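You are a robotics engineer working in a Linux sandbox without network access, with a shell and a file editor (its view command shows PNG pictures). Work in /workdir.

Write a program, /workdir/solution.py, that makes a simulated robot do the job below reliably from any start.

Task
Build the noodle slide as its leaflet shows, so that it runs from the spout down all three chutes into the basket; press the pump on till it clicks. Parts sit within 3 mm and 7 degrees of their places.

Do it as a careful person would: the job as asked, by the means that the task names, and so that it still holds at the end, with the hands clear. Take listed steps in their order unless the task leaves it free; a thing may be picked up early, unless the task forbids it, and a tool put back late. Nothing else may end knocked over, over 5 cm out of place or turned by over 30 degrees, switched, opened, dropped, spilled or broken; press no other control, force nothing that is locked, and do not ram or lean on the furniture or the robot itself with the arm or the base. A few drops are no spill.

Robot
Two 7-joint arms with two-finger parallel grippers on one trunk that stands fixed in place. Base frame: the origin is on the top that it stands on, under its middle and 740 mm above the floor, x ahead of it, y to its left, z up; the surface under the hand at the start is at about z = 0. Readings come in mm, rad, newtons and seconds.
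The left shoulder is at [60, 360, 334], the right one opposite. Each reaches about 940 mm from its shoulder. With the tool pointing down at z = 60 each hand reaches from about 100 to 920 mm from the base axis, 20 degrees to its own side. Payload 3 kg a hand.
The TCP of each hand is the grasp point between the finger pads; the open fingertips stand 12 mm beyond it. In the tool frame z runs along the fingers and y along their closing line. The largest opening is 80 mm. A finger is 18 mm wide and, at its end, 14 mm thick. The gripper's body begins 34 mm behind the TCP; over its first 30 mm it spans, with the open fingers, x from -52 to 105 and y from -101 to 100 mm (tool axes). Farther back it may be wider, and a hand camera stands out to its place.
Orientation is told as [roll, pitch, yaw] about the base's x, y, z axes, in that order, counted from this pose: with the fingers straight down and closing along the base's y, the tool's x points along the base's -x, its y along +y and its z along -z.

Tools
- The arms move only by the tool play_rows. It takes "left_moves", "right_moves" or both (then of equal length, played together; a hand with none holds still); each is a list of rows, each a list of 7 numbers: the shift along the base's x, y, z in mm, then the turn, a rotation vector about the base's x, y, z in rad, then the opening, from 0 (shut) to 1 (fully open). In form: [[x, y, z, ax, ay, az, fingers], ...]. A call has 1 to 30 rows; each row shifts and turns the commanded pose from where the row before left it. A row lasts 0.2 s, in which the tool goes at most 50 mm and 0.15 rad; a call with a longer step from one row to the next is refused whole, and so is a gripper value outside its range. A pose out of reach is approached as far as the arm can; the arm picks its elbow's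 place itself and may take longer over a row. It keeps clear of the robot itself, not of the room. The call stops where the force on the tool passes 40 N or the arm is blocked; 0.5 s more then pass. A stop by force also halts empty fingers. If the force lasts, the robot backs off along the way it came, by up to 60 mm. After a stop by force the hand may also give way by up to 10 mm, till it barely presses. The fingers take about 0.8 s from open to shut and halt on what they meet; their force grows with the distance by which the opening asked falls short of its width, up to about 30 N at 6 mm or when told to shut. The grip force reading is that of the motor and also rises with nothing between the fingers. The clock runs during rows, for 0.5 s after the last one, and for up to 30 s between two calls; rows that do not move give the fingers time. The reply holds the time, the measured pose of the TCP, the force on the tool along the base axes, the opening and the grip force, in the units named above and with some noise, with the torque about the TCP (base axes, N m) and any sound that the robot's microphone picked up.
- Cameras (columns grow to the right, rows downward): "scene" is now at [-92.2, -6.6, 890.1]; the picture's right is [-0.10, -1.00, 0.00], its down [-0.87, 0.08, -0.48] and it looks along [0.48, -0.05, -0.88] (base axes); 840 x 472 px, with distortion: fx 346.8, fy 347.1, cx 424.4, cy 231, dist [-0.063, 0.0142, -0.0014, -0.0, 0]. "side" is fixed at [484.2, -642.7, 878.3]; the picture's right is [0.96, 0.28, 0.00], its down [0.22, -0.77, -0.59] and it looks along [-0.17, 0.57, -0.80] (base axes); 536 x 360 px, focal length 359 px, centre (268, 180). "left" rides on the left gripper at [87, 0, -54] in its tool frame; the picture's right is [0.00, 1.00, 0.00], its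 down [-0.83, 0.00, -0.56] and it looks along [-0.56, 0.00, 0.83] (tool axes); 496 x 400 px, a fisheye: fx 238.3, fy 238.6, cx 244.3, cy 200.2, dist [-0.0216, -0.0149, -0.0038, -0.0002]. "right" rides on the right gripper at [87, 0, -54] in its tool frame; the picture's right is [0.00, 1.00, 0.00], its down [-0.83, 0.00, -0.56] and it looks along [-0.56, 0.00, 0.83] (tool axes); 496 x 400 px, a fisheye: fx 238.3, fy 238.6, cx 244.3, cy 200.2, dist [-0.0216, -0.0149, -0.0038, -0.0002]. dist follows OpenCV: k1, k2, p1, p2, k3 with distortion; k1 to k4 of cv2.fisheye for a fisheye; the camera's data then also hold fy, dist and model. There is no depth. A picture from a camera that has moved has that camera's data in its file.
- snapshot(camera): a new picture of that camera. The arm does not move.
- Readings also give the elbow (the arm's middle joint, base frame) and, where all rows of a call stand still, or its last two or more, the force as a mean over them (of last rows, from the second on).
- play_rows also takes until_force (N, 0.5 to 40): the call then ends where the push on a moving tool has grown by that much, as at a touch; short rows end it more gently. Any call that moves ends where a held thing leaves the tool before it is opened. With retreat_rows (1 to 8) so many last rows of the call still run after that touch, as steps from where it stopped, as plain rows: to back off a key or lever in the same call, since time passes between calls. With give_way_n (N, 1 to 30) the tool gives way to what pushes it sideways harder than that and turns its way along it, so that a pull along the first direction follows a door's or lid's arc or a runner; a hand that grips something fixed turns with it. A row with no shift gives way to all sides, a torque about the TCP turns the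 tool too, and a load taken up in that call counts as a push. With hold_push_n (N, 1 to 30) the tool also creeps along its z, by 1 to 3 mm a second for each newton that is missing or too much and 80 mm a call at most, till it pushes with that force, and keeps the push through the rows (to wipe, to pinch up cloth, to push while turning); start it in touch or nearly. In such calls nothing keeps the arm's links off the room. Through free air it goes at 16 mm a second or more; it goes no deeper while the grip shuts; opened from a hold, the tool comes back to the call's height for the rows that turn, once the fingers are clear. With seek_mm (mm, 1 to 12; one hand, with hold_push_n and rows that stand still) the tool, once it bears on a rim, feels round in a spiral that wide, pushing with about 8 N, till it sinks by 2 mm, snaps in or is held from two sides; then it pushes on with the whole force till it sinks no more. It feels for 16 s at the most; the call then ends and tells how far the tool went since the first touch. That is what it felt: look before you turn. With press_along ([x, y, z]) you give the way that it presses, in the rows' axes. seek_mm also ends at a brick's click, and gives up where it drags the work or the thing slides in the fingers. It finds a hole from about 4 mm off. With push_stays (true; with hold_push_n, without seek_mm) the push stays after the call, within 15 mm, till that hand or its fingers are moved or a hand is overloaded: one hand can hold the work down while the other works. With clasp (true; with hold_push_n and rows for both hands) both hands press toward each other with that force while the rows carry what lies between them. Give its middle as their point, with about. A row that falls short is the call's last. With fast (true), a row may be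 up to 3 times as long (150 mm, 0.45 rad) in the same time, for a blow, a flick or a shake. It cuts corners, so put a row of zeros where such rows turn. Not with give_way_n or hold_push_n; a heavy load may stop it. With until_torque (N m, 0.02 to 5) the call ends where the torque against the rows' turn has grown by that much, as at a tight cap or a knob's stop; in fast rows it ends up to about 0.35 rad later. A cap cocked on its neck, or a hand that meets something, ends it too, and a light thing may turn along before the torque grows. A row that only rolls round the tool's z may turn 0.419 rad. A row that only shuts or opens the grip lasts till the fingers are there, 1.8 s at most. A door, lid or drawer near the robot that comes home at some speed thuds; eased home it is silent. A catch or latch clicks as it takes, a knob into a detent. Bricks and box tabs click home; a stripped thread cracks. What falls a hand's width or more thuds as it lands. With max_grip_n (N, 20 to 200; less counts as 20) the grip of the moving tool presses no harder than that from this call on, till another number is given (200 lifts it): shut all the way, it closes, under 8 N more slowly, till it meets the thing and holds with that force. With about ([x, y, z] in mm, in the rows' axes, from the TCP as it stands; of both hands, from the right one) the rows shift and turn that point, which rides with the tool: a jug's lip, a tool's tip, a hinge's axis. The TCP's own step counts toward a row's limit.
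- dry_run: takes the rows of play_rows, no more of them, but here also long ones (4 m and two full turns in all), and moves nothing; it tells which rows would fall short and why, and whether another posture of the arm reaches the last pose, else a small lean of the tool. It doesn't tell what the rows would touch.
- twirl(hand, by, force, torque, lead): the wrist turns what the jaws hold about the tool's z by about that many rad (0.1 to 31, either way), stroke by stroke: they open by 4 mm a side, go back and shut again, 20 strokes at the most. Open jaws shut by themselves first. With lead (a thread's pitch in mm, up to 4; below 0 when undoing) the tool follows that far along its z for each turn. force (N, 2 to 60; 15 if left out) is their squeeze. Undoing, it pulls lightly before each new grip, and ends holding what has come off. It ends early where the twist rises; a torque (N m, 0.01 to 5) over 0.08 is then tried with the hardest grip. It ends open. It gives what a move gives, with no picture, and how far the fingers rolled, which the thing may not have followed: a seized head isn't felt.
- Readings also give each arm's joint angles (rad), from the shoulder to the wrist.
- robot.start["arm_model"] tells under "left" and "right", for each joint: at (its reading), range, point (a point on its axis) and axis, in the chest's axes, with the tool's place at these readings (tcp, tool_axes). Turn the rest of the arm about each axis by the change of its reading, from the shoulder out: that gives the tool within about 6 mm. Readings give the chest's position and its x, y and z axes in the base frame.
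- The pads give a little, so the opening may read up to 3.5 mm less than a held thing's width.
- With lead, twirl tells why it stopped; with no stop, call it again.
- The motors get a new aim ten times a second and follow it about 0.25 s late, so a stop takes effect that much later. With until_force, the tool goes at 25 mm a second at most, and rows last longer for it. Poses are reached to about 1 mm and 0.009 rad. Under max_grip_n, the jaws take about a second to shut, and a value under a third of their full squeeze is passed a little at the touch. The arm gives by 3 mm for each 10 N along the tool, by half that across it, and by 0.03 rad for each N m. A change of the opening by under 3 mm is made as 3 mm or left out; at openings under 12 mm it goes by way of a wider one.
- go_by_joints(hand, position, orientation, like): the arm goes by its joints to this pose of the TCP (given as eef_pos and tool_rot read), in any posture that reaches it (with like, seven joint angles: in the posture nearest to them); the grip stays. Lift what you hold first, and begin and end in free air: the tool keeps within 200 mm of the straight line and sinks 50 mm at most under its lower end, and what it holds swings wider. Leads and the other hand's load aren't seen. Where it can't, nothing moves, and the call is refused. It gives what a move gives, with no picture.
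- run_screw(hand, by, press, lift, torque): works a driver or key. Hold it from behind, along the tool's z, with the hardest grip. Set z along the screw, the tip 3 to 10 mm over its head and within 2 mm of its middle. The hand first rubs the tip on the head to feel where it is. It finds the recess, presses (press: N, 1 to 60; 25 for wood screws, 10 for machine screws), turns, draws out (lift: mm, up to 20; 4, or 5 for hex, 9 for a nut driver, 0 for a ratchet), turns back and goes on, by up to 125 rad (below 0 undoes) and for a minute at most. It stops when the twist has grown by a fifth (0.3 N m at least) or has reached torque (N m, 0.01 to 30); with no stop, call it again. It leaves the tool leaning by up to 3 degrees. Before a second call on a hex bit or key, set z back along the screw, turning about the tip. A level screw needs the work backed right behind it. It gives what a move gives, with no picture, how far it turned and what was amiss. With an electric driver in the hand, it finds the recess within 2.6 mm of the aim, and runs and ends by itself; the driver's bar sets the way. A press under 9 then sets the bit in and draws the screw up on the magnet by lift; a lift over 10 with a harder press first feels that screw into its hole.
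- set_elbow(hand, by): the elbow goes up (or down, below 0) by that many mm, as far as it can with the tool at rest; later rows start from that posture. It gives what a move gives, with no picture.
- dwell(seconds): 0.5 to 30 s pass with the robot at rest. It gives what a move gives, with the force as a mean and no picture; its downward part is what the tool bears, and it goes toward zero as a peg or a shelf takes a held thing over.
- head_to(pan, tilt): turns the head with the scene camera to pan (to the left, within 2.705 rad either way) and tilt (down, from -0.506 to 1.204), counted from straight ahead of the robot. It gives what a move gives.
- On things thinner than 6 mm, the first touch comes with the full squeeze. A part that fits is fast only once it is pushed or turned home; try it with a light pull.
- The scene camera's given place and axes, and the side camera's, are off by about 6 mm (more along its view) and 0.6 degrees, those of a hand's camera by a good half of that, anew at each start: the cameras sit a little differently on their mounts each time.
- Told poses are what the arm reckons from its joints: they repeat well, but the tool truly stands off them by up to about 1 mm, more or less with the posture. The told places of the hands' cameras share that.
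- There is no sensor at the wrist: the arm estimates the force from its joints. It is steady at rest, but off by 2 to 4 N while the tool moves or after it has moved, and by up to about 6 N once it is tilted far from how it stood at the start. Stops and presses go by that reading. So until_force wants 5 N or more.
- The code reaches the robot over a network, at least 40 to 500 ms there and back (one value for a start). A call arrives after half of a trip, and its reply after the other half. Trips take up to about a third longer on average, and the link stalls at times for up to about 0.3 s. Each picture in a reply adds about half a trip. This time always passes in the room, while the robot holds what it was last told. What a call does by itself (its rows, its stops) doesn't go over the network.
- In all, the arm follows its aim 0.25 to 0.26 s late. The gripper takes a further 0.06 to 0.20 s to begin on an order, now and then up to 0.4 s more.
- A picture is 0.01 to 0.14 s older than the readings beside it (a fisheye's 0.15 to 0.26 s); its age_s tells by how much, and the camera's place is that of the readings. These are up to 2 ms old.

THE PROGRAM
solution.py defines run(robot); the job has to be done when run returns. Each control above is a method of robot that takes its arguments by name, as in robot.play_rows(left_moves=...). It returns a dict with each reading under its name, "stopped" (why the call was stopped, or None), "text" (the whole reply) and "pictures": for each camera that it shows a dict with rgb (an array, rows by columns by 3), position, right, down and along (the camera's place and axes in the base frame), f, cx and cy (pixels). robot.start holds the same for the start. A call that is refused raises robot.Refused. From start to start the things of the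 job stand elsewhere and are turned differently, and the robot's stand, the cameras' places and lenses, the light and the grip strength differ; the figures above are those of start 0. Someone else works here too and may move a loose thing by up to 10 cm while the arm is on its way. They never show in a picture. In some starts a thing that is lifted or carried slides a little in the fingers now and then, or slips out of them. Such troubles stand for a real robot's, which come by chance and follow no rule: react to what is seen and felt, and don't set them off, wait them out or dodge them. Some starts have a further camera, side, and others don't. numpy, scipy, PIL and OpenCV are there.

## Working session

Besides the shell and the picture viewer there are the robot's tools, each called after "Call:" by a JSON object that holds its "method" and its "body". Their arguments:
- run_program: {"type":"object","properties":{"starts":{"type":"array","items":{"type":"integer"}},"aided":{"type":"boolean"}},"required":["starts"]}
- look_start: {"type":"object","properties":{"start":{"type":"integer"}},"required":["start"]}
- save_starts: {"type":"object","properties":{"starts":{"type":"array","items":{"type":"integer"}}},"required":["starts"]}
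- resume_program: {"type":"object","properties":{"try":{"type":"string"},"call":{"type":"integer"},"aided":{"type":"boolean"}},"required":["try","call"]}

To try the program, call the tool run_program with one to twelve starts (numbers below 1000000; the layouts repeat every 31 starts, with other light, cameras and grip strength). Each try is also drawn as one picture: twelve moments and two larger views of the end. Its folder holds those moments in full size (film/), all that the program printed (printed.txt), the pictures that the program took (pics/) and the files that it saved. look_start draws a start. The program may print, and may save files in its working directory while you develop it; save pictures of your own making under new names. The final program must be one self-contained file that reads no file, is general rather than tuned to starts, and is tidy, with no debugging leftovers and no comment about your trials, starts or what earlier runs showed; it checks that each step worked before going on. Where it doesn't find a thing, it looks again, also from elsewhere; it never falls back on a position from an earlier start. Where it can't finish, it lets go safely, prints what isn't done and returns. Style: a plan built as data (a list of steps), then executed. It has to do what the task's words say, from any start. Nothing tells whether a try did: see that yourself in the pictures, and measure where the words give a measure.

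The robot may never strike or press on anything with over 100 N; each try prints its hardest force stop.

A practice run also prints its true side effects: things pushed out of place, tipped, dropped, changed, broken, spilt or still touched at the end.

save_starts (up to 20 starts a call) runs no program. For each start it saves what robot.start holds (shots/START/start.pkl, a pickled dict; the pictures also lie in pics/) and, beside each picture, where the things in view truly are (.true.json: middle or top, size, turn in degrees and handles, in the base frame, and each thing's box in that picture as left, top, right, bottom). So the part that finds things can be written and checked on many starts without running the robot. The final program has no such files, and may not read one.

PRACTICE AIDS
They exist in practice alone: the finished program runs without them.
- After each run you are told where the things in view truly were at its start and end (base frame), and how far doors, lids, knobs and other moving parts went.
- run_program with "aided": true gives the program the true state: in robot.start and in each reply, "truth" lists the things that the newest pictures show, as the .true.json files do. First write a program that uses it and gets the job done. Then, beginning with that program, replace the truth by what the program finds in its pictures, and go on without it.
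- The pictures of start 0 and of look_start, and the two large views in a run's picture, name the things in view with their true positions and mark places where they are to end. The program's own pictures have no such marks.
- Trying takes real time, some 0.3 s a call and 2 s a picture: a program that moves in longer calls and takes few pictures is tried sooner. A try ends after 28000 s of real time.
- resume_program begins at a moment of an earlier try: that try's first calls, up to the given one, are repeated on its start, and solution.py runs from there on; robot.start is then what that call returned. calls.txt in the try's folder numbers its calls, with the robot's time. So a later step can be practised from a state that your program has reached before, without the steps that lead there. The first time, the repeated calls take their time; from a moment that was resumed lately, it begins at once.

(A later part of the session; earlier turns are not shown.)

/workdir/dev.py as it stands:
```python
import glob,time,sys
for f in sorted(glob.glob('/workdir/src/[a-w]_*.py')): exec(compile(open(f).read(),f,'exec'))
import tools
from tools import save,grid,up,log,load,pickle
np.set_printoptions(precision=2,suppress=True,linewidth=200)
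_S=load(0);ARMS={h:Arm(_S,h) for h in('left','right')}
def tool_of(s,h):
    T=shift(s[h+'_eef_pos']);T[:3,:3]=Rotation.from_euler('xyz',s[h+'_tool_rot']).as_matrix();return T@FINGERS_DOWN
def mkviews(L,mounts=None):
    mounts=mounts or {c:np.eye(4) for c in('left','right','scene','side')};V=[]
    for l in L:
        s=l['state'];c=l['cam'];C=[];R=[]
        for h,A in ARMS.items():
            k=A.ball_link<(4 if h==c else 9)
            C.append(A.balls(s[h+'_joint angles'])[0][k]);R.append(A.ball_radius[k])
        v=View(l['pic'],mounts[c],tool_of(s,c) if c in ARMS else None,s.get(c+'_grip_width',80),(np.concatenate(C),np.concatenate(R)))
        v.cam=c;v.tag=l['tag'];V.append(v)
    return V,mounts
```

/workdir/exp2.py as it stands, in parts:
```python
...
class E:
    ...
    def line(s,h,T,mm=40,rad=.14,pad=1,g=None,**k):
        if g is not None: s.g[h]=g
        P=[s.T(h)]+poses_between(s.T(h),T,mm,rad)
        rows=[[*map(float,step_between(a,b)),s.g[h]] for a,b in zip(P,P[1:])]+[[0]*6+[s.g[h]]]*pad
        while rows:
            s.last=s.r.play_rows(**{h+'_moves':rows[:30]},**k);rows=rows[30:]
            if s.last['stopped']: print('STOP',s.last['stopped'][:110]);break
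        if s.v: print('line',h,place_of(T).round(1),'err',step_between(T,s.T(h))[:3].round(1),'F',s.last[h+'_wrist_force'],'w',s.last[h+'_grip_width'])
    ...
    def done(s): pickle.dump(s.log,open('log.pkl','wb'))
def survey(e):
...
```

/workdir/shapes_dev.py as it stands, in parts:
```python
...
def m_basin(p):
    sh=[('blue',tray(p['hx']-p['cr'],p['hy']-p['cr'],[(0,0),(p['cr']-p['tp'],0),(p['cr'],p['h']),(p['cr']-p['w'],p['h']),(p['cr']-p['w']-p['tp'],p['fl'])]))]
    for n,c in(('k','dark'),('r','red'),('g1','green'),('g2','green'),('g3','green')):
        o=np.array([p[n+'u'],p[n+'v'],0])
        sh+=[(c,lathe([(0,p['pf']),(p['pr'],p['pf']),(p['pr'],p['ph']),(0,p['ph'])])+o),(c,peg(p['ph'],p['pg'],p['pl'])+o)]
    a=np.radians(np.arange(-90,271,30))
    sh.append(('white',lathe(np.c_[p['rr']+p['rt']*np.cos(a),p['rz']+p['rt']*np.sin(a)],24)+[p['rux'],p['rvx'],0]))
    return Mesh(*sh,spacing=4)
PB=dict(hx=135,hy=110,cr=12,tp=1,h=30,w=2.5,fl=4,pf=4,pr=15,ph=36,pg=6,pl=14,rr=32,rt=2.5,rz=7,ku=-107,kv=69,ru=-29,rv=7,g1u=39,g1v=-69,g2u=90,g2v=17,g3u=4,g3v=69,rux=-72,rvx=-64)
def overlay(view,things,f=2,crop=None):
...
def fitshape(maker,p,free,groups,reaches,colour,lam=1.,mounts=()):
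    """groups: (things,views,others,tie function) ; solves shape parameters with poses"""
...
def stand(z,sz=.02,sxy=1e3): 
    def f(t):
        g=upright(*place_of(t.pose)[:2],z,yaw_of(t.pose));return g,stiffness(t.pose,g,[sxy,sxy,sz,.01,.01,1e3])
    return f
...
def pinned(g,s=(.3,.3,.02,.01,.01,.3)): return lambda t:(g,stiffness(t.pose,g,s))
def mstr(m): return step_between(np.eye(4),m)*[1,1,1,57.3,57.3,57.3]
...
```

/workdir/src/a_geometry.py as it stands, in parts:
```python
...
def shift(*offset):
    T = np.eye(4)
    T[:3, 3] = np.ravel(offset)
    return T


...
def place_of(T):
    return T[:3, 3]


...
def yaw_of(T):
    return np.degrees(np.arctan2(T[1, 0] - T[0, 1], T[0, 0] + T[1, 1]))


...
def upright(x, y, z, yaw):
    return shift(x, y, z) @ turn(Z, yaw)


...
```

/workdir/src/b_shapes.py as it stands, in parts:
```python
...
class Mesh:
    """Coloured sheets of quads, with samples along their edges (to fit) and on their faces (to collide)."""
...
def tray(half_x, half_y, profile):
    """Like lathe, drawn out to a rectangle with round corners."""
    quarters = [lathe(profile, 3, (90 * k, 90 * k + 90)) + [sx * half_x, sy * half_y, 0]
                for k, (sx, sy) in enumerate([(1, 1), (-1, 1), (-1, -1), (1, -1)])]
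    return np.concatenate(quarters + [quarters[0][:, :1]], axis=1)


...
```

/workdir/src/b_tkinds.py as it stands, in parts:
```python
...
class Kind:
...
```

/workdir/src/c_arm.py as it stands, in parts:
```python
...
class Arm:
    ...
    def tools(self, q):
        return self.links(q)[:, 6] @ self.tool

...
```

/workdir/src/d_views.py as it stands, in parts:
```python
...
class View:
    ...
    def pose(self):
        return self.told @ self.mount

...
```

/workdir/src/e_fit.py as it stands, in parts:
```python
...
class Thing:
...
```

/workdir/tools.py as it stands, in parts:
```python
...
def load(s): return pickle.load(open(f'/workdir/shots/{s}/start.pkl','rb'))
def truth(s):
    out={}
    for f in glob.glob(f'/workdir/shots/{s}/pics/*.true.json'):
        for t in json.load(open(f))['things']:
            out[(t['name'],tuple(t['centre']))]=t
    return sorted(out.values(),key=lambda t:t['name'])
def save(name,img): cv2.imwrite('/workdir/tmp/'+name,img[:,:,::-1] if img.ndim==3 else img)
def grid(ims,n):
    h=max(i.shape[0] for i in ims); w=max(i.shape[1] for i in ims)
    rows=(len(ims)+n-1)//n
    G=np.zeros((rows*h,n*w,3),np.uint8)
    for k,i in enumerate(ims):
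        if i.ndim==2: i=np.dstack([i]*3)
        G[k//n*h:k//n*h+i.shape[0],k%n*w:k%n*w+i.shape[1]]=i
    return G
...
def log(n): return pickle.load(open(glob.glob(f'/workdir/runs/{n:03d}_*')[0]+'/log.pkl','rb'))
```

View /workdir/tmp/a.png

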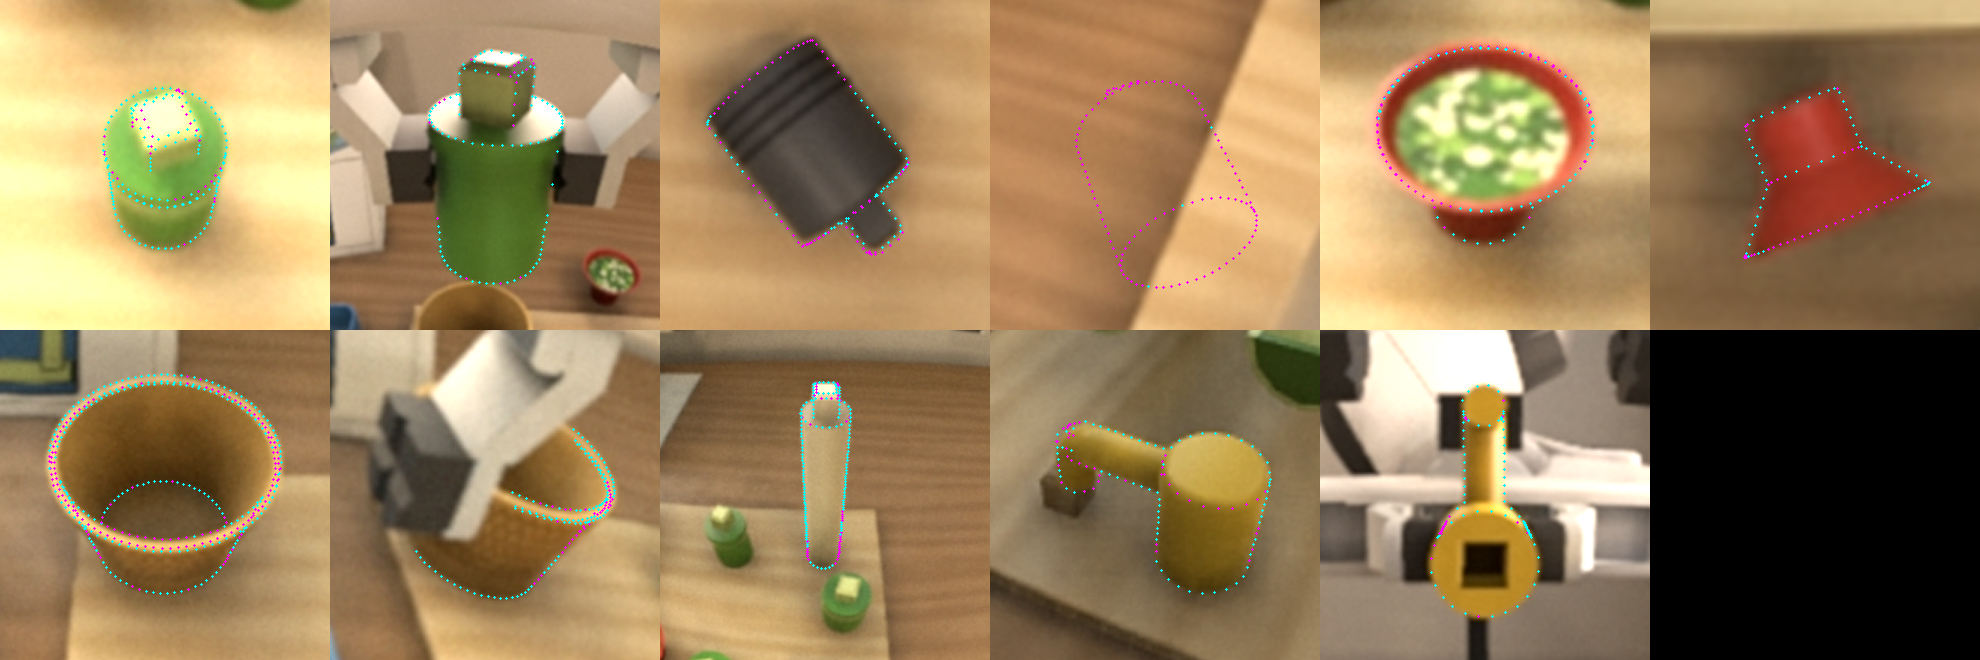

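```bash
cd /workdir; cat > exp1.py <<'EOF'
def run(robot):
    e=E(robot)
    for h in('left','right'): e.line(h,shift(0,0,max(0,400-e.T(h)[2,3]))@e.T(h),pad=0)
    survey(e);e.done();print('t',e.last['time'])
EOF
cat src/a_geometry.py src/c_arm.py exp2.py exp1.py > solution.py
python - <<'EOF'
import tools
for s in range(31):
    T=tools.truth(s);b=[t for t in T if 'basin' in t['name']]
    print(s,b and (b[0]['centre'][:2],b[0]['yaw']),' '.join(t['name'].split()[-1][:2]+str(t['tilt']) for t in T if t['tilt']>3))
EOF
```

```text
0 ([367.0, -2.0], -85.0) ch80 jo90 pu90
1 ([388.0, 103.0], -91.0) jo90 jo60 ba13 pu90
2 ([357.0, 196.0], -84.0) pu78
3 ([355.0, -10.0], -90.0) jo90 jo90 pu90 sp90
4 ([355.0, 190.0], -90.0) jo24 jo90 pu90 sp21
5 ([323.0, 93.0], -85.0) pu90
6 ([378.0, 106.0], -91.0) jo90 jo90 jo68 jo90 di69 pu90 sp25
7 ([369.0, -5.0], -92.0) jo45 di69 pu90
8 ([360.0, 195.0], -88.0) ch14 jo22 pu90
9 ([339.0, 153.0], 89.0) jo90 jo58 jo90 ba11 pu90
10 ([380.0, 173.0], -173.0) ch13 jo90 jo90 pu90
11 ([366.0, 94.0], -88.0) pu90
12 ([367.0, 74.0], -91.0) ch80 pu90
13 ([363.0, 100.0], -85.0) jo90 jo90 jo90 pu90
14 ([350.0, 95.0], -88.0) ch23 jo58 pu90
15 ([376.0, -31.0], -4.0) jo90 di69 pu90
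16 ([390.0, -4.0], -87.0) ch80 pu90
17 ([317.0, 82.0], 13.0) jo90 jo90 pu90
18 ([388.0, 282.0], -88.0) jo90 jo90 pu90
19 ([329.0, 259.0], 175.0) jo90 jo90 jo90 pu90
20 ([312.0, 100.0], 12.0) pu90
21 ([303.0, -14.0], -93.0) ch80 jo90 jo90 di69 pu90
22 ([343.0, -6.0], -89.0) ch5 jo90 jo90 pu90
23 ([343.0, 194.0], -91.0) ch73 jo90 jo90 jo90 pu90
24 ([345.0, 200.0], -92.0) jo90 jo90 jo90 jo57 jo90 pu90
25 ([321.0, 135.0], -12.0) jo90 jo90 pu90
26 ([291.0, 150.0], -91.0) ch22 pu90
27 ([349.0, 105.0], -91.0) jo59 pu90
28 ([373.0, 175.0], -91.0) jo90 pu90
29 ([375.0, 86.0], -92.0) ch80 pu90
30 ([374.0, -28.0], -90.0) jo90 pu90
```

Call:
{"method": "run_program", "body": {"starts": [0,3,9,14,18,21,23,24], "aided": true}}

```text
start 0: the program ran to its end; ended at 62 s after 40 calls; force stops 0; side effects: none; picture: runs/008_start0/film.png
truly, at the start (base frame, mm): noodle slide basin middle [367.0, -2.0, 25.0], turned -85.0 degrees; bamboo joint middle [414.0, -419.0, 36.0], turned -106.0 degrees; bamboo chute middle [559.0, 322.0, 17.0], turned 73.0 degrees; bamboo joint middle [274.0, -307.0, 36.0], turned 21.0 degrees; bamboo joint middle [183.0, -354.0, 28.0], turned 161.0 degrees; bamboo chute middle [364.0, 299.0, 32.0], turned -85.0 degrees; bamboo joint middle [464.0, -335.0, 36.0], turned -18.0 degrees; bamboo joint middle [163.0, -421.0, 15.0], turned 101.0 degrees; bamboo joint middle [356.0, -342.0, 36.0], turned -159.0 degrees; bamboo chute middle [445.0, 293.0, 32.0], turned -83.0 degrees; noodle basket middle [477.0, -216.0, 33.0], turned -14.0 degrees; spring onion dish middle [368.0, -280.0, 25.0], turned 90.0 degrees; riser pipe middle [465.0, -405.0, 85.0], turned -90.0 degrees; water spout middle [384.0, 432.0, 27.0], turned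 4.0 degrees; water pump middle [328.0, -416.0, 28.0], turned 172.0 degrees; bamboo joint board middle [355.0, -315.0, 11.0], turned -90.0 degrees
truly, at the end (base frame, mm): noodle slide basin middle [367.0, -2.0, 25.0], turned -85.0 degrees; bamboo joint middle [414.0, -419.0, 36.0], turned -106.0 degrees; bamboo chute middle [559.0, 322.0, 17.0], turned 73.0 degrees; bamboo joint middle [274.0, -307.0, 36.0], turned 21.0 degrees; bamboo joint middle [183.0, -354.0, 28.0], turned 161.0 degrees; bamboo chute middle [364.0, 299.0, 32.0], turned -85.0 degrees; bamboo joint middle [464.0, -335.0, 36.0], turned -18.0 degrees; bamboo joint middle [163.0, -421.0, 15.0], turned 101.0 degrees; bamboo joint middle [356.0, -342.0, 36.0], turned -159.0 degrees; bamboo chute middle [445.0, 293.0, 32.0], turned -83.0 degrees; noodle basket middle [477.0, -216.0, 33.0], turned -14.0 degrees; spring onion dish middle [368.0, -280.0, 25.0], turned 90.0 degrees; riser pipe middle [465.0, -405.0, 85.0], turned -90.0 degrees; water spout middle [384.0, 432.0, 27.0], turned 4.0 degrees; water pump middle [328.0, -416.0, 28.0], turned 172.0 degrees
t 61.5

start 3: the program ran to its end; ended at 75 s after 40 calls; force stops 0; side effects: none; picture: runs/008_start3/film.png
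truly, at the start (base frame, mm): noodle slide basin middle [355.0, -10.0, 25.0], turned -90.0 degrees; bamboo joint middle [242.0, -273.0, 36.0], turned -143.0 degrees; bamboo chute middle [213.0, 214.0, 32.0], turned 140.0 degrees; bamboo joint middle [322.0, -428.0, 36.0], turned 25.0 degrees; bamboo joint middle [316.0, -243.0, 36.0], turned 34.0 degrees; bamboo chute middle [355.0, 266.0, 32.0], turned -90.0 degrees; bamboo joint middle [553.0, -290.0, 15.0], turned -86.0 degrees; bamboo joint middle [402.0, -419.0, 36.0], turned -74.0 degrees; bamboo joint middle [551.0, -415.0, 15.0], turned 88.0 degrees; bamboo chute middle [502.0, 256.0, 32.0], turned 169.0 degrees; noodle basket middle [422.0, -208.0, 33.0], turned 102.0 degrees; spring onion dish middle [426.0, -311.0, 25.0], turned 115.0 degrees; riser pipe middle [465.0, -405.0, 85.0], turned -90.0 degrees; water spout middle [286.0, 466.0, 10.0], turned 30.0 degrees; water pump middle [255.0, -427.0, 28.0], turned -117.0 degrees; noodle slide leaflet middle [633.0, -24.0, 133.0], turned -92.0 degrees
truly, at the end (base frame, mm): noodle slide basin middle [355.0, -10.0, 25.0], turned -90.0 degrees; bamboo joint middle [242.0, -273.0, 36.0], turned -143.0 degrees; bamboo chute middle [213.0, 214.0, 32.0], turned 140.0 degrees; bamboo joint middle [322.0, -428.0, 36.0], turned 25.0 degrees; bamboo joint middle [316.0, -243.0, 36.0], turned 34.0 degrees; bamboo chute middle [355.0, 266.0, 32.0], turned -90.0 degrees; bamboo joint middle [553.0, -290.0, 15.0], turned -86.0 degrees; bamboo joint middle [402.0, -419.0, 36.0], turned -74.0 degrees; bamboo joint middle [551.0, -415.0, 15.0], turned 88.0 degrees; bamboo chute middle [502.0, 256.0, 32.0], turned 169.0 degrees; noodle basket middle [422.0, -208.0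, 33.0], turned 102.0 degrees; spring onion dish middle [426.0, -311.0, 25.0], turned 115.0 degrees; riser pipe middle [465.0, -405.0, 85.0], turned -90.0 degrees; water spout middle [286.0, 466.0, 10.0], turned 30.0 degrees; water pump middle [255.0, -427.0, 28.0], turned -117.0 degrees
t 74.5

start 9: the program ran to its end; ended at 57 s after 40 calls; force stops 0; side effects: none; picture: runs/008_start9/film.png
truly, at the start (base frame, mm): noodle slide basin middle [339.0, 153.0, 25.0], turned 89.0 degrees; bamboo joint middle [163.0, -268.0, 15.0], turned -98.0 degrees; bamboo chute middle [217.0, 420.0, 32.0], turned -42.0 degrees; bamboo joint middle [273.0, -5.0, 27.0], turned 67.0 degrees; bamboo joint middle [252.0, -84.0, 36.0], turned -40.0 degrees; bamboo chute middle [360.0, 436.0, 32.0], turned -92.0 degrees; bamboo joint middle [250.0, -277.0, 36.0], turned 83.0 degrees; bamboo joint middle [546.0, -246.0, 15.0], turned -89.0 degrees; bamboo joint middle [303.0, -178.0, 36.0], turned -60.0 degrees; bamboo chute middle [460.0, 432.0, 32.0], turned -92.0 degrees; noodle basket middle [527.0, -152.0, 30.0], turned 82.0 degrees; spring onion dish middle [382.0, -142.0, 25.0], turned 48.0 degrees; riser pipe middle [465.0, -255.0, 85.0], turned -90.0 degrees; water spout middle [433.0, 574.0, 26.0], turned -152.0 degrees; water pump middle [197.0, -175.0, 28.0], turned -151.0 degrees; noodle slide leaflet middle [651.0, 221.0, 133.0], turned -92.0 degrees
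truly, at the end (base frame, mm): noodle slide basin middle [339.0, 153.0, 25.0], turned 89.0 degrees; bamboo joint middle [163.0, -268.0, 15.0], turned -98.0 degrees; bamboo chute middle [217.0, 420.0, 32.0], turned -42.0 degrees; bamboo joint middle [273.0, -5.0, 27.0], turned 67.0 degrees; bamboo joint middle [252.0, -84.0, 36.0], turned -40.0 degrees; bamboo chute middle [360.0, 436.0, 32.0], turned -92.0 degrees; bamboo joint middle [250.0, -277.0, 36.0], turned 83.0 degrees; bamboo joint middle [546.0, -246.0, 15.0], turned -89.0 degrees; bamboo joint middle [303.0, -178.0, 36.0], turned -60.0 degrees; bamboo chute middle [460.0, 432.0, 32.0], turned -92.0 degrees; noodle basket middle [527.0, -152.0, 30.0], turned 82.0 degrees; spring onion dish middle [382.0, -142.0, 25.0], turned 48.0 degrees; riser pipe middle [465.0, -255.0, 85.0], turned -90.0 degrees; water spout middle [433.0, 574.0, 26.0], turned -152.0 degrees; water pump middle [197.0, -175.0, 28.0], turned -151.0 degrees
t 57.4

start 14: the program ran to its end; ended at 61 s after 40 calls; force stops 0; side effects: none; picture: runs/008_start14/film.png
truly, at the start (base frame, mm): noodle slide basin middle [350.0, 95.0, 25.0], turned -88.0 degrees; bamboo joint middle [354.0, -173.0, 36.0], turned 142.0 degrees; bamboo chute middle [312.0, 343.0, 32.0], turned -93.0 degrees; bamboo joint middle [292.0, -319.0, 36.0], turned -139.0 degrees; bamboo joint middle [193.0, -302.0, 36.0], turned -147.0 degrees; bamboo chute middle [384.0, 540.0, 30.0], turned -92.0 degrees; bamboo joint middle [497.0, -273.0, 36.0], turned -31.0 degrees; bamboo joint middle [358.0, -66.0, 27.0], turned 40.0 degrees; bamboo joint middle [368.0, -245.0, 36.0], turned -137.0 degrees; bamboo chute middle [455.0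, 366.0, 32.0], turned -90.0 degrees; noodle basket middle [449.0, -149.0, 33.0], turned -91.0 degrees; spring onion dish middle [272.0, -132.0, 25.0], turned 39.0 degrees; riser pipe middle [457.0, -319.0, 85.0], turned -91.0 degrees; water spout middle [453.0, 500.0, 26.0], turned 136.0 degrees; water pump middle [252.0, -239.0, 28.0], turned 103.0 degrees; noodle slide leaflet middle [658.0, 135.0, 133.0], turned -88.0 degrees
truly, at the end (base frame, mm): noodle slide basin middle [350.0, 95.0, 25.0], turned -88.0 degrees; bamboo joint middle [354.0, -173.0, 36.0], turned 142.0 degrees; bamboo chute middle [312.0, 343.0, 32.0], turned -93.0 degrees; bamboo joint middle [292.0, -319.0, 36.0], turned -139.0 degrees; bamboo joint middle [193.0, -302.0, 36.0], turned -147.0 degrees; bamboo chute middle [384.0, 540.0, 30.0], turned -92.0 degrees; bamboo joint middle [497.0, -273.0, 36.0], turned -31.0 degrees; bamboo joint middle [358.0, -66.0, 27.0], turned 40.0 degrees; bamboo joint middle [368.0, -245.0, 36.0], turned -137.0 degrees; bamboo chute middle [455.0, 366.0, 32.0], turned -90.0 degrees; noodle basket middle [449.0, -149.0, 33.0], turned -91.0 degrees; spring onion dish middle [272.0, -132.0, 25.0], turned 39.0 degrees; riser pipe middle [457.0, -319.0, 85.0], turned -91.0 degrees; water spout middle [453.0, 500.0, 26.0], turned 136.0 degrees; water pump middle [252.0, -239.0, 28.0], turned 103.0 degrees
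t 61.0

start 18: the program ran to its end; ended at 56 s after 40 calls; force stops 0; side effects: none; picture: runs/008_start18/film.png
truly, at the start (base frame, mm): noodle slide basin middle [388.0, 282.0, 25.0], turned -88.0 degrees; bamboo joint middle [160.0, 71.0, 15.0], turned -91.0 degrees; bamboo chute middle [227.0, 611.0, 32.0], turned -178.0 degrees; bamboo joint middle [349.0, 30.0, 36.0], turned 167.0 degrees; bamboo joint middle [504.0, -181.0, 15.0], turned -179.0 degrees; bamboo chute middle [232.0, 513.0, 32.0], turned -154.0 degrees; bamboo joint middle [227.0, -13.0, 36.0], turned 110.0 degrees; bamboo joint middle [324.0, -138.0, 36.0], turned -17.0 degrees; bamboo joint middle [402.0, -95.0, 36.0], turned -179.0 degrees; bamboo chute middle [510.0, 661.0, 32.0], turned -83.0 degrees; noodle basket middle [317.0, -46.0, 33.0], turned 7.0 degrees; spring onion dish middle [459.0, -25.0, 25.0], turned -101.0 degrees; riser pipe middle [465.0, -105.0, 85.0], turned -90.0 degrees; water spout middle [401.0, 722.0, 26.0], turned 25.0 degrees; water pump middle [228.0, -132.0, 28.0], turned 115.0 degrees; noodle slide leaflet middle [647.0, 263.0, 133.0], turned -91.0 degrees
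truly, at the end (base frame, mm): noodle slide basin middle [388.0, 282.0, 25.0], turned -88.0 degrees; bamboo joint middle [160.0, 71.0, 15.0], turned -91.0 degrees; bamboo chute middle [227.0, 611.0, 32.0], turned -178.0 degrees; bamboo joint middle [349.0, 30.0, 36.0], turned 167.0 degrees; bamboo joint middle [504.0, -181.0, 15.0], turned -179.0 degrees; bamboo chute middle [232.0, 513.0, 32.0], turned -154.0 degrees; bamboo joint middle [227.0, -13.0, 36.0], turned 110.0 degrees; bamboo joint middle [324.0, -138.0, 36.0], turned -17.0 degrees; bamboo joint middle [402.0, -95.0, 36.0], turned -179.0 degrees; bamboo chute middle [510.0, 661.0, 32.0], turned -83.0 degrees; noodle basket middle [317.0, -46.0, 33.0], turned 7.0 degrees; spring onion dish middle [459.0, -25.0, 25.0], turned -101.0 degrees; riser pipe middle [465.0, -105.0, 85.0], turned -90.0 degrees; water spout middle [401.0, 722.0, 26.0], turned 25.0 degrees; water pump middle [228.0, -132.0, 28.0], turned 115.0 degrees
t 55.8

start 21: the program ran to its end; ended at 59 s after 40 calls; force stops 0; side effects: none; picture: runs/008_start21/film.png
truly, at the start (base frame, mm): noodle slide basin middle [303.0, -14.0, 25.0], turned -93.0 degrees; bamboo joint middle [159.0, -277.0, 15.0], turned 87.0 degrees; bamboo chute middle [216.0, 377.0, 25.0], turned -130.0 degrees; bamboo joint middle [373.0, -405.0, 36.0], turned 40.0 degrees; bamboo joint middle [450.0, -312.0, 36.0], turned -70.0 degrees; bamboo chute middle [349.0, 263.0, 32.0], turned -91.0 degrees; bamboo joint middle [240.0, -435.0, 36.0], turned -158.0 degrees; bamboo joint middle [398.0, -197.0, 36.0], turned 32.0 degrees; bamboo joint middle [477.0, -139.0, 15.0], turned 11.0 degrees; bamboo chute middle [503.0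, 271.0, 32.0], turned 9.0 degrees; noodle basket middle [313.0, -215.0, 33.0], turned 4.0 degrees; spring onion dish middle [548.0, -338.0, 19.0], turned -104.0 degrees; riser pipe middle [465.0, -405.0, 85.0], turned -90.0 degrees; water spout middle [268.0, 243.0, 26.0], turned 85.0 degrees; water pump middle [335.0, -329.0, 28.0], turned -36.0 degrees; noodle slide leaflet middle [638.0, 3.0, 133.0], turned -89.0 degrees
truly, at the end (base frame, mm): noodle slide basin middle [303.0, -14.0, 25.0], turned -93.0 degrees; bamboo joint middle [159.0, -277.0, 15.0], turned 87.0 degrees; bamboo chute middle [216.0, 377.0, 25.0], turned -130.0 degrees; bamboo joint middle [373.0, -405.0, 36.0], turned 40.0 degrees; bamboo joint middle [450.0, -312.0, 36.0], turned -70.0 degrees; bamboo chute middle [349.0, 263.0, 32.0], turned -91.0 degrees; bamboo joint middle [240.0, -435.0, 36.0], turned -158.0 degrees; bamboo joint middle [398.0, -197.0, 36.0], turned 32.0 degrees; bamboo joint middle [477.0, -139.0, 15.0], turned 11.0 degrees; bamboo chute middle [503.0, 271.0, 32.0], turned 9.0 degrees; noodle basket middle [313.0, -215.0, 33.0], turned 4.0 degrees; spring onion dish middle [548.0, -338.0, 19.0], turned -104.0 degrees; riser pipe middle [465.0, -405.0, 85.0], turned -90.0 degrees; water spout middle [268.0, 243.0, 26.0], turned 85.0 degrees; water pump middle [335.0, -329.0, 28.0], turned -36.0 degrees
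t 58.9

start 23: the program ran to its end; ended at 58 s after 40 calls; force stops 0; side effects: none; picture: runs/008_start23/film.png
truly, at the start (base frame, mm): noodle slide basin middle [343.0, 194.0, 25.0], turned -91.0 degrees; bamboo joint middle [166.0, -56.0, 15.0], turned -90.0 degrees; bamboo chute middle [160.0, 489.0, 20.0], turned 134.0 degrees; bamboo joint middle [151.0, -208.0, 15.0], turned 88.0 degrees; bamboo joint middle [231.0, -158.0, 36.0], turned 81.0 degrees; bamboo chute middle [344.0, 530.0, 32.0], turned -114.0 degrees; bamboo joint middle [386.0, -218.0, 36.0], turned 139.0 degrees; bamboo joint middle [481.0, -156.0, 36.0], turned 127.0 degrees; bamboo joint middle [546.0, -251.0, 15.0], turned -91.0 degrees; bamboo chute middle [395.0, 389.0, 32.0], turned 1.0 degrees; noodle basket middle [465.0, -31.0, 33.0], turned -2.0 degrees; spring onion dish middle [349.0, -109.0, 25.0], turned 54.0 degrees; riser pipe middle [464.0, -224.0, 85.0], turned -94.0 degrees; water spout middle [477.0, 590.0, 26.0], turned 177.0 degrees; water pump middle [302.0, -255.0, 28.0], turned -59.0 degrees; noodle slide leaflet middle [650.0, 175.0, 133.0], turned -87.0 degrees
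truly, at the end (base frame, mm): noodle slide basin middle [343.0, 194.0, 25.0], turned -91.0 degrees; bamboo joint middle [166.0, -56.0, 15.0], turned -90.0 degrees; bamboo chute middle [160.0, 489.0, 20.0], turned 134.0 degrees; bamboo joint middle [151.0, -208.0, 15.0], turned 88.0 degrees; bamboo joint middle [231.0, -158.0, 36.0], turned 81.0 degrees; bamboo chute middle [344.0, 530.0, 32.0], turned -114.0 degrees; bamboo joint middle [386.0, -218.0, 36.0], turned 139.0 degrees; bamboo joint middle [481.0, -156.0, 36.0], turned 127.0 degrees; bamboo joint middle [546.0, -251.0, 15.0], turned -91.0 degrees; bamboo chute middle [395.0, 389.0, 32.0], turned 1.0 degrees; noodle basket middle [465.0, -31.0, 33.0], turned -2.0 degrees; spring onion dish middle [349.0, -109.0, 25.0], turned 54.0 degrees; riser pipe middle [464.0, -224.0, 85.0], turned -94.0 degrees; water spout middle [477.0, 590.0, 26.0], turned 177.0 degrees; water pump middle [302.0, -255.0, 28.0], turned -59.0 degrees
t 58.1

start 24: the program ran to its end; ended at 58 s after 40 calls; force stops 0; side effects: none; picture: runs/008_start24/film.png
truly, at the start (base frame, mm): noodle slide basin middle [345.0, 200.0, 25.0], turned -92.0 degrees; bamboo joint middle [159.0, -134.0, 15.0], turned 90.0 degrees; bamboo chute middle [226.0, 450.0, 32.0], turned 30.0 degrees; bamboo joint middle [161.0, -276.0, 15.0], turned 127.0 degrees; bamboo joint middle [449.0, -132.0, 36.0], turned 140.0 degrees; bamboo chute middle [232.0, 611.0, 32.0], turned -152.0 degrees; bamboo joint middle [165.0, -181.0, 15.0], turned -95.0 degrees; bamboo joint middle [383.0, 41.0, 28.0], turned 5.0 degrees; bamboo joint middle [547.0, -236.0, 15.0], turned -91.0 degrees; bamboo chute middle [466.0, 530.0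, 32.0], turned 5.0 degrees; noodle basket middle [455.0, -35.0, 33.0], turned -90.0 degrees; spring onion dish middle [308.0, -182.0, 25.0], turned 102.0 degrees; riser pipe middle [465.0, -205.0, 85.0], turned -90.0 degrees; water spout middle [450.0, 419.0, 26.0], turned -54.0 degrees; water pump middle [416.0, -236.0, 28.0], turned -125.0 degrees; noodle slide leaflet middle [638.0, 255.0, 133.0], turned -84.0 degrees
truly, at the end (base frame, mm): noodle slide basin middle [345.0, 200.0, 25.0], turned -92.0 degrees; bamboo joint middle [159.0, -134.0, 15.0], turned 90.0 degrees; bamboo chute middle [226.0, 450.0, 32.0], turned 30.0 degrees; bamboo joint middle [161.0, -276.0, 15.0], turned 127.0 degrees; bamboo joint middle [449.0, -132.0, 36.0], turned 140.0 degrees; bamboo chute middle [232.0, 611.0, 32.0], turned -152.0 degrees; bamboo joint middle [165.0, -181.0, 15.0], turned -95.0 degrees; bamboo joint middle [383.0, 41.0, 28.0], turned 5.0 degrees; bamboo joint middle [547.0, -236.0, 15.0], turned -91.0 degrees; bamboo chute middle [466.0, 530.0, 32.0], turned 5.0 degrees; noodle basket middle [455.0, -35.0, 33.0], turned -90.0 degrees; spring onion dish middle [308.0, -182.0, 25.0], turned 102.0 degrees; riser pipe middle [465.0, -205.0, 85.0], turned -90.0 degrees; water spout middle [450.0, 419.0, 26.0], turned -54.0 degrees; water pump middle [416.0, -236.0, 28.0], turned -125.0 degrees
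t 58.3
```

```bash
cd /workdir; cat >> tools.py <<'EOF'
def slog(s):
    f=glob.glob(f'/workdir/runs/008_start{s}/log.pkl') or glob.glob(f'/workdir/runs/00[67]_start{s}/log.pkl')
    return pickle.load(open(f[0],'rb'))[:17]
SURVEYS=[0,3,6,9,14,18,21,23,24,30]
EOF
cat > t4.py <<'EOF'
from dev import *
L=tools.slog(21)
ims=[cv2.resize(l['pic']['rgb'][::-1,::-1],None,fx=.66,fy=.66,interpolation=cv2.INTER_AREA) for l in L[1:]]
save('a.png',grid(ims,4))
EOF
python t4.py
```

```text
(no output)
```

View /workdir/tmp/a.png

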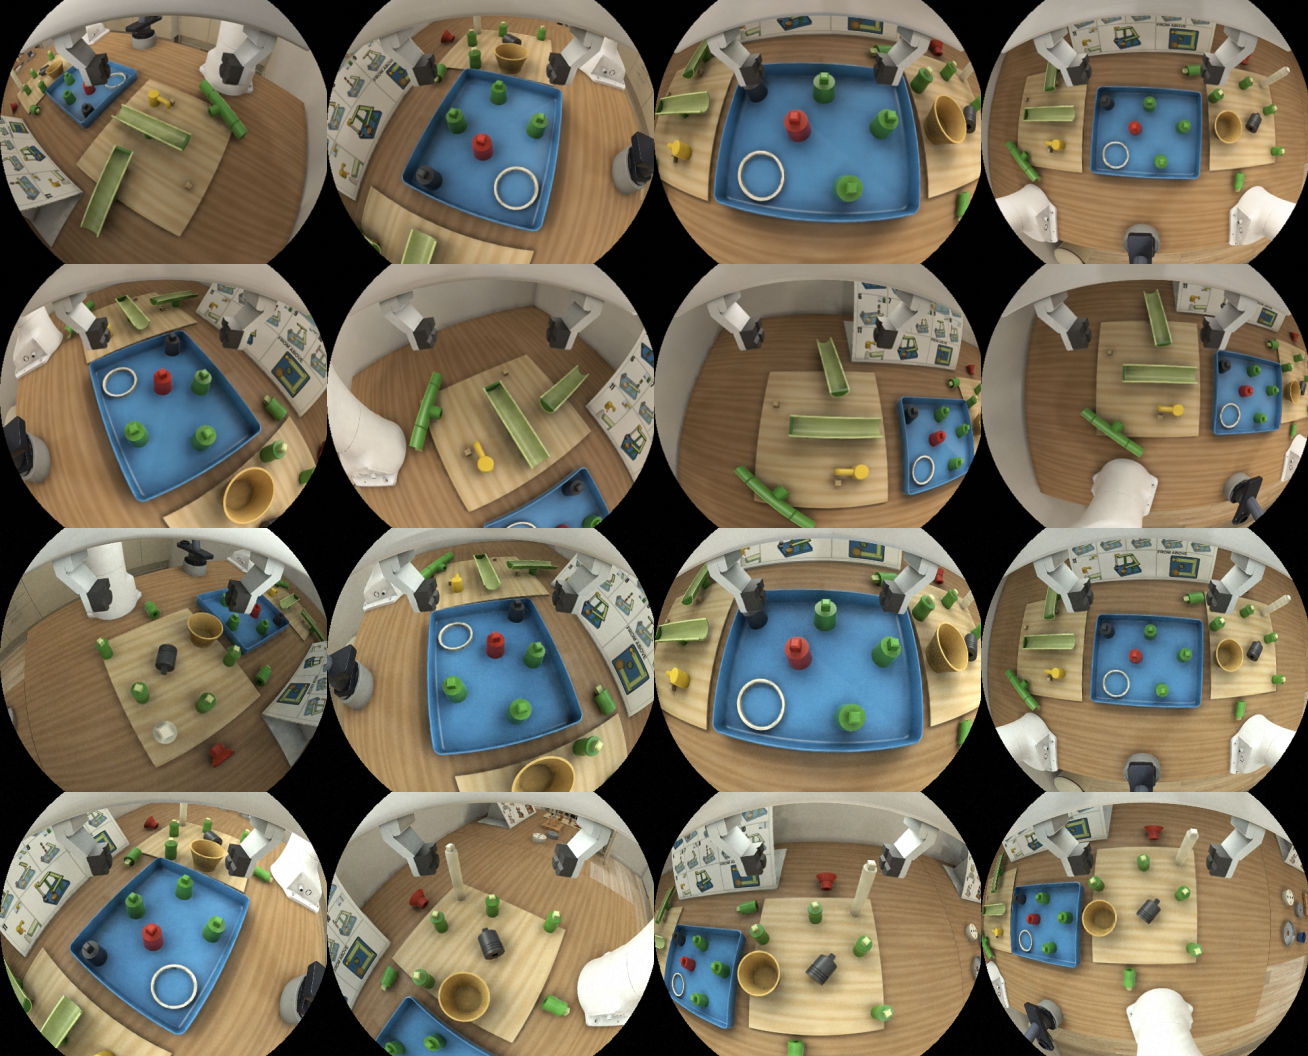

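```bash
cd /workdir; cat >> shapes_dev.py <<'EOF'
def m_leaf(p):
    sec=np.array([[0,p['y0'],p['z0']],[0,p['y1'],p['z1']],[0,p['y1']+2,p['z1']-1],[0,p['y0']+2,p['z0']-1],[0,p['y0'],p['z0']]])[::-1]
    core=np.tile(sec[:4].mean(0),(5,1))
    return Mesh(('white',np.stack([core-X*p['w'],sec-X*p['w'],sec+X*p['w'],core+X*p['w']])),spacing=8)
PL=dict(w=210,y0=-96,z0=2,y1=45,z1=265)
def m_board(p):
    return Mesh(('any',tray(p['hx'],p['hy'],[(-p['hy'],8),(0,8),(0,0)][::-1])),spacing=8)
EOF
cat > t6.py <<'EOF'
from shapes_dev import *
PB.update({'hx': 135, 'hy': 110, 'cr': 15, 'tp': 1.25, 'h': 33, 'w': 2.5, 'fl': 4.0, 'pf': 0, 'pr': 15.1, 'ph': 36, 'pg': 6., 'pl': 14, 'rr': 32.2, 'rt': 2.3, 'rz': 11, 'ku': -108.1, 'kv': 70, 'ru': -30.0, 'rv': 8, 'g1u': 37.4, 'g1v': -70., 'g2u': 90, 'g2v': 17.4, 'g3u': 2.4, 'g3v': 70., 'rux': -76, 'rvx': -62})
G=[];MS={}
for s in(3,9,14,21,23):
    V,M=mkviews(tools.slog(s));T=tools.truth(s)
    t=[t for t in T if 'basin' in t['name']][0]
    b=Thing(Kind('basin','blue',m_basin(PB)),upright(*t['centre'][:2],0,t['yaw']))
    fit([b],V,reaches=(8,6,4,3,2,2),ties={b:stand(0)(b)},mounts=[M['left'],M['right'],M['scene']])
    print(s,t['centre'],t['yaw'],place_of(b.pose),round(yaw_of(b.pose),2),mstr(M['left']),mstr(M['right']))
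    t=[t for t in T if 'leaflet' in t['name']][0]
    l=Thing(None,upright(*t['centre'][:2],0,t['yaw']));G.append((l,V,[],pinned(l.pose.copy())))
fitshape(m_leaf,PL,list(PL),G,(20,14,10,6,4,3,2),'',lam=.01)
save('a.png',grid([overlay(G[3][1][i],[G[3][0]],1) for i in(0,7,15)],3))
EOF
python t6.py
```

```text
3 [355.0, -10.0, 25.0] -90.0 [354.49  -9.61   0.  ] -90.13 [-0.11 -0.8   0.44 -0.21  0.17 -0.21] [ 3.25  1.18 -4.49  0.12  0.06 -0.04]
9 [339.0, 153.0, 25.0] 89.0 [338.79 152.14   0.  ] 89.13 [-0.34  2.44 -5.23  0.08 -0.17 -0.21] [ 0.62 -2.99 -5.74 -0.18  0.15 -0.14]
14 [350.0, 95.0, 25.0] -88.0 [350.44  95.17   0.  ] -88.02 [ 2.89 -0.82  8.26 -0.34  0.11 -0.32] [-2.71 -1.96 -1.84 -0.16  0.42 -0.38]
21 [303.0, -14.0, 25.0] -93.0 [303.39 -13.53   0.  ] -93.09 [-0.39 -2.79  0.53 -0.21  0.13  0.17] [ 2.12 -1.61  5.54 -0.21  0.06 -0.17]
23 [343.0, 194.0, 25.0] -91.0 [342.61 194.36  -0.  ] -90.97 [ 2.23  2.64 -6.79 -0.24  0.3  -0.25] [-2.03  0.31 -9.9  -0.05 -0.06  0.29]
rms 0.36102643692759956 inl 0.698665124163961
{'w': 210.15, 'y0': -96.78, 'z0': 5.41, 'y1': 54.41, 'z1': 266.47}
```

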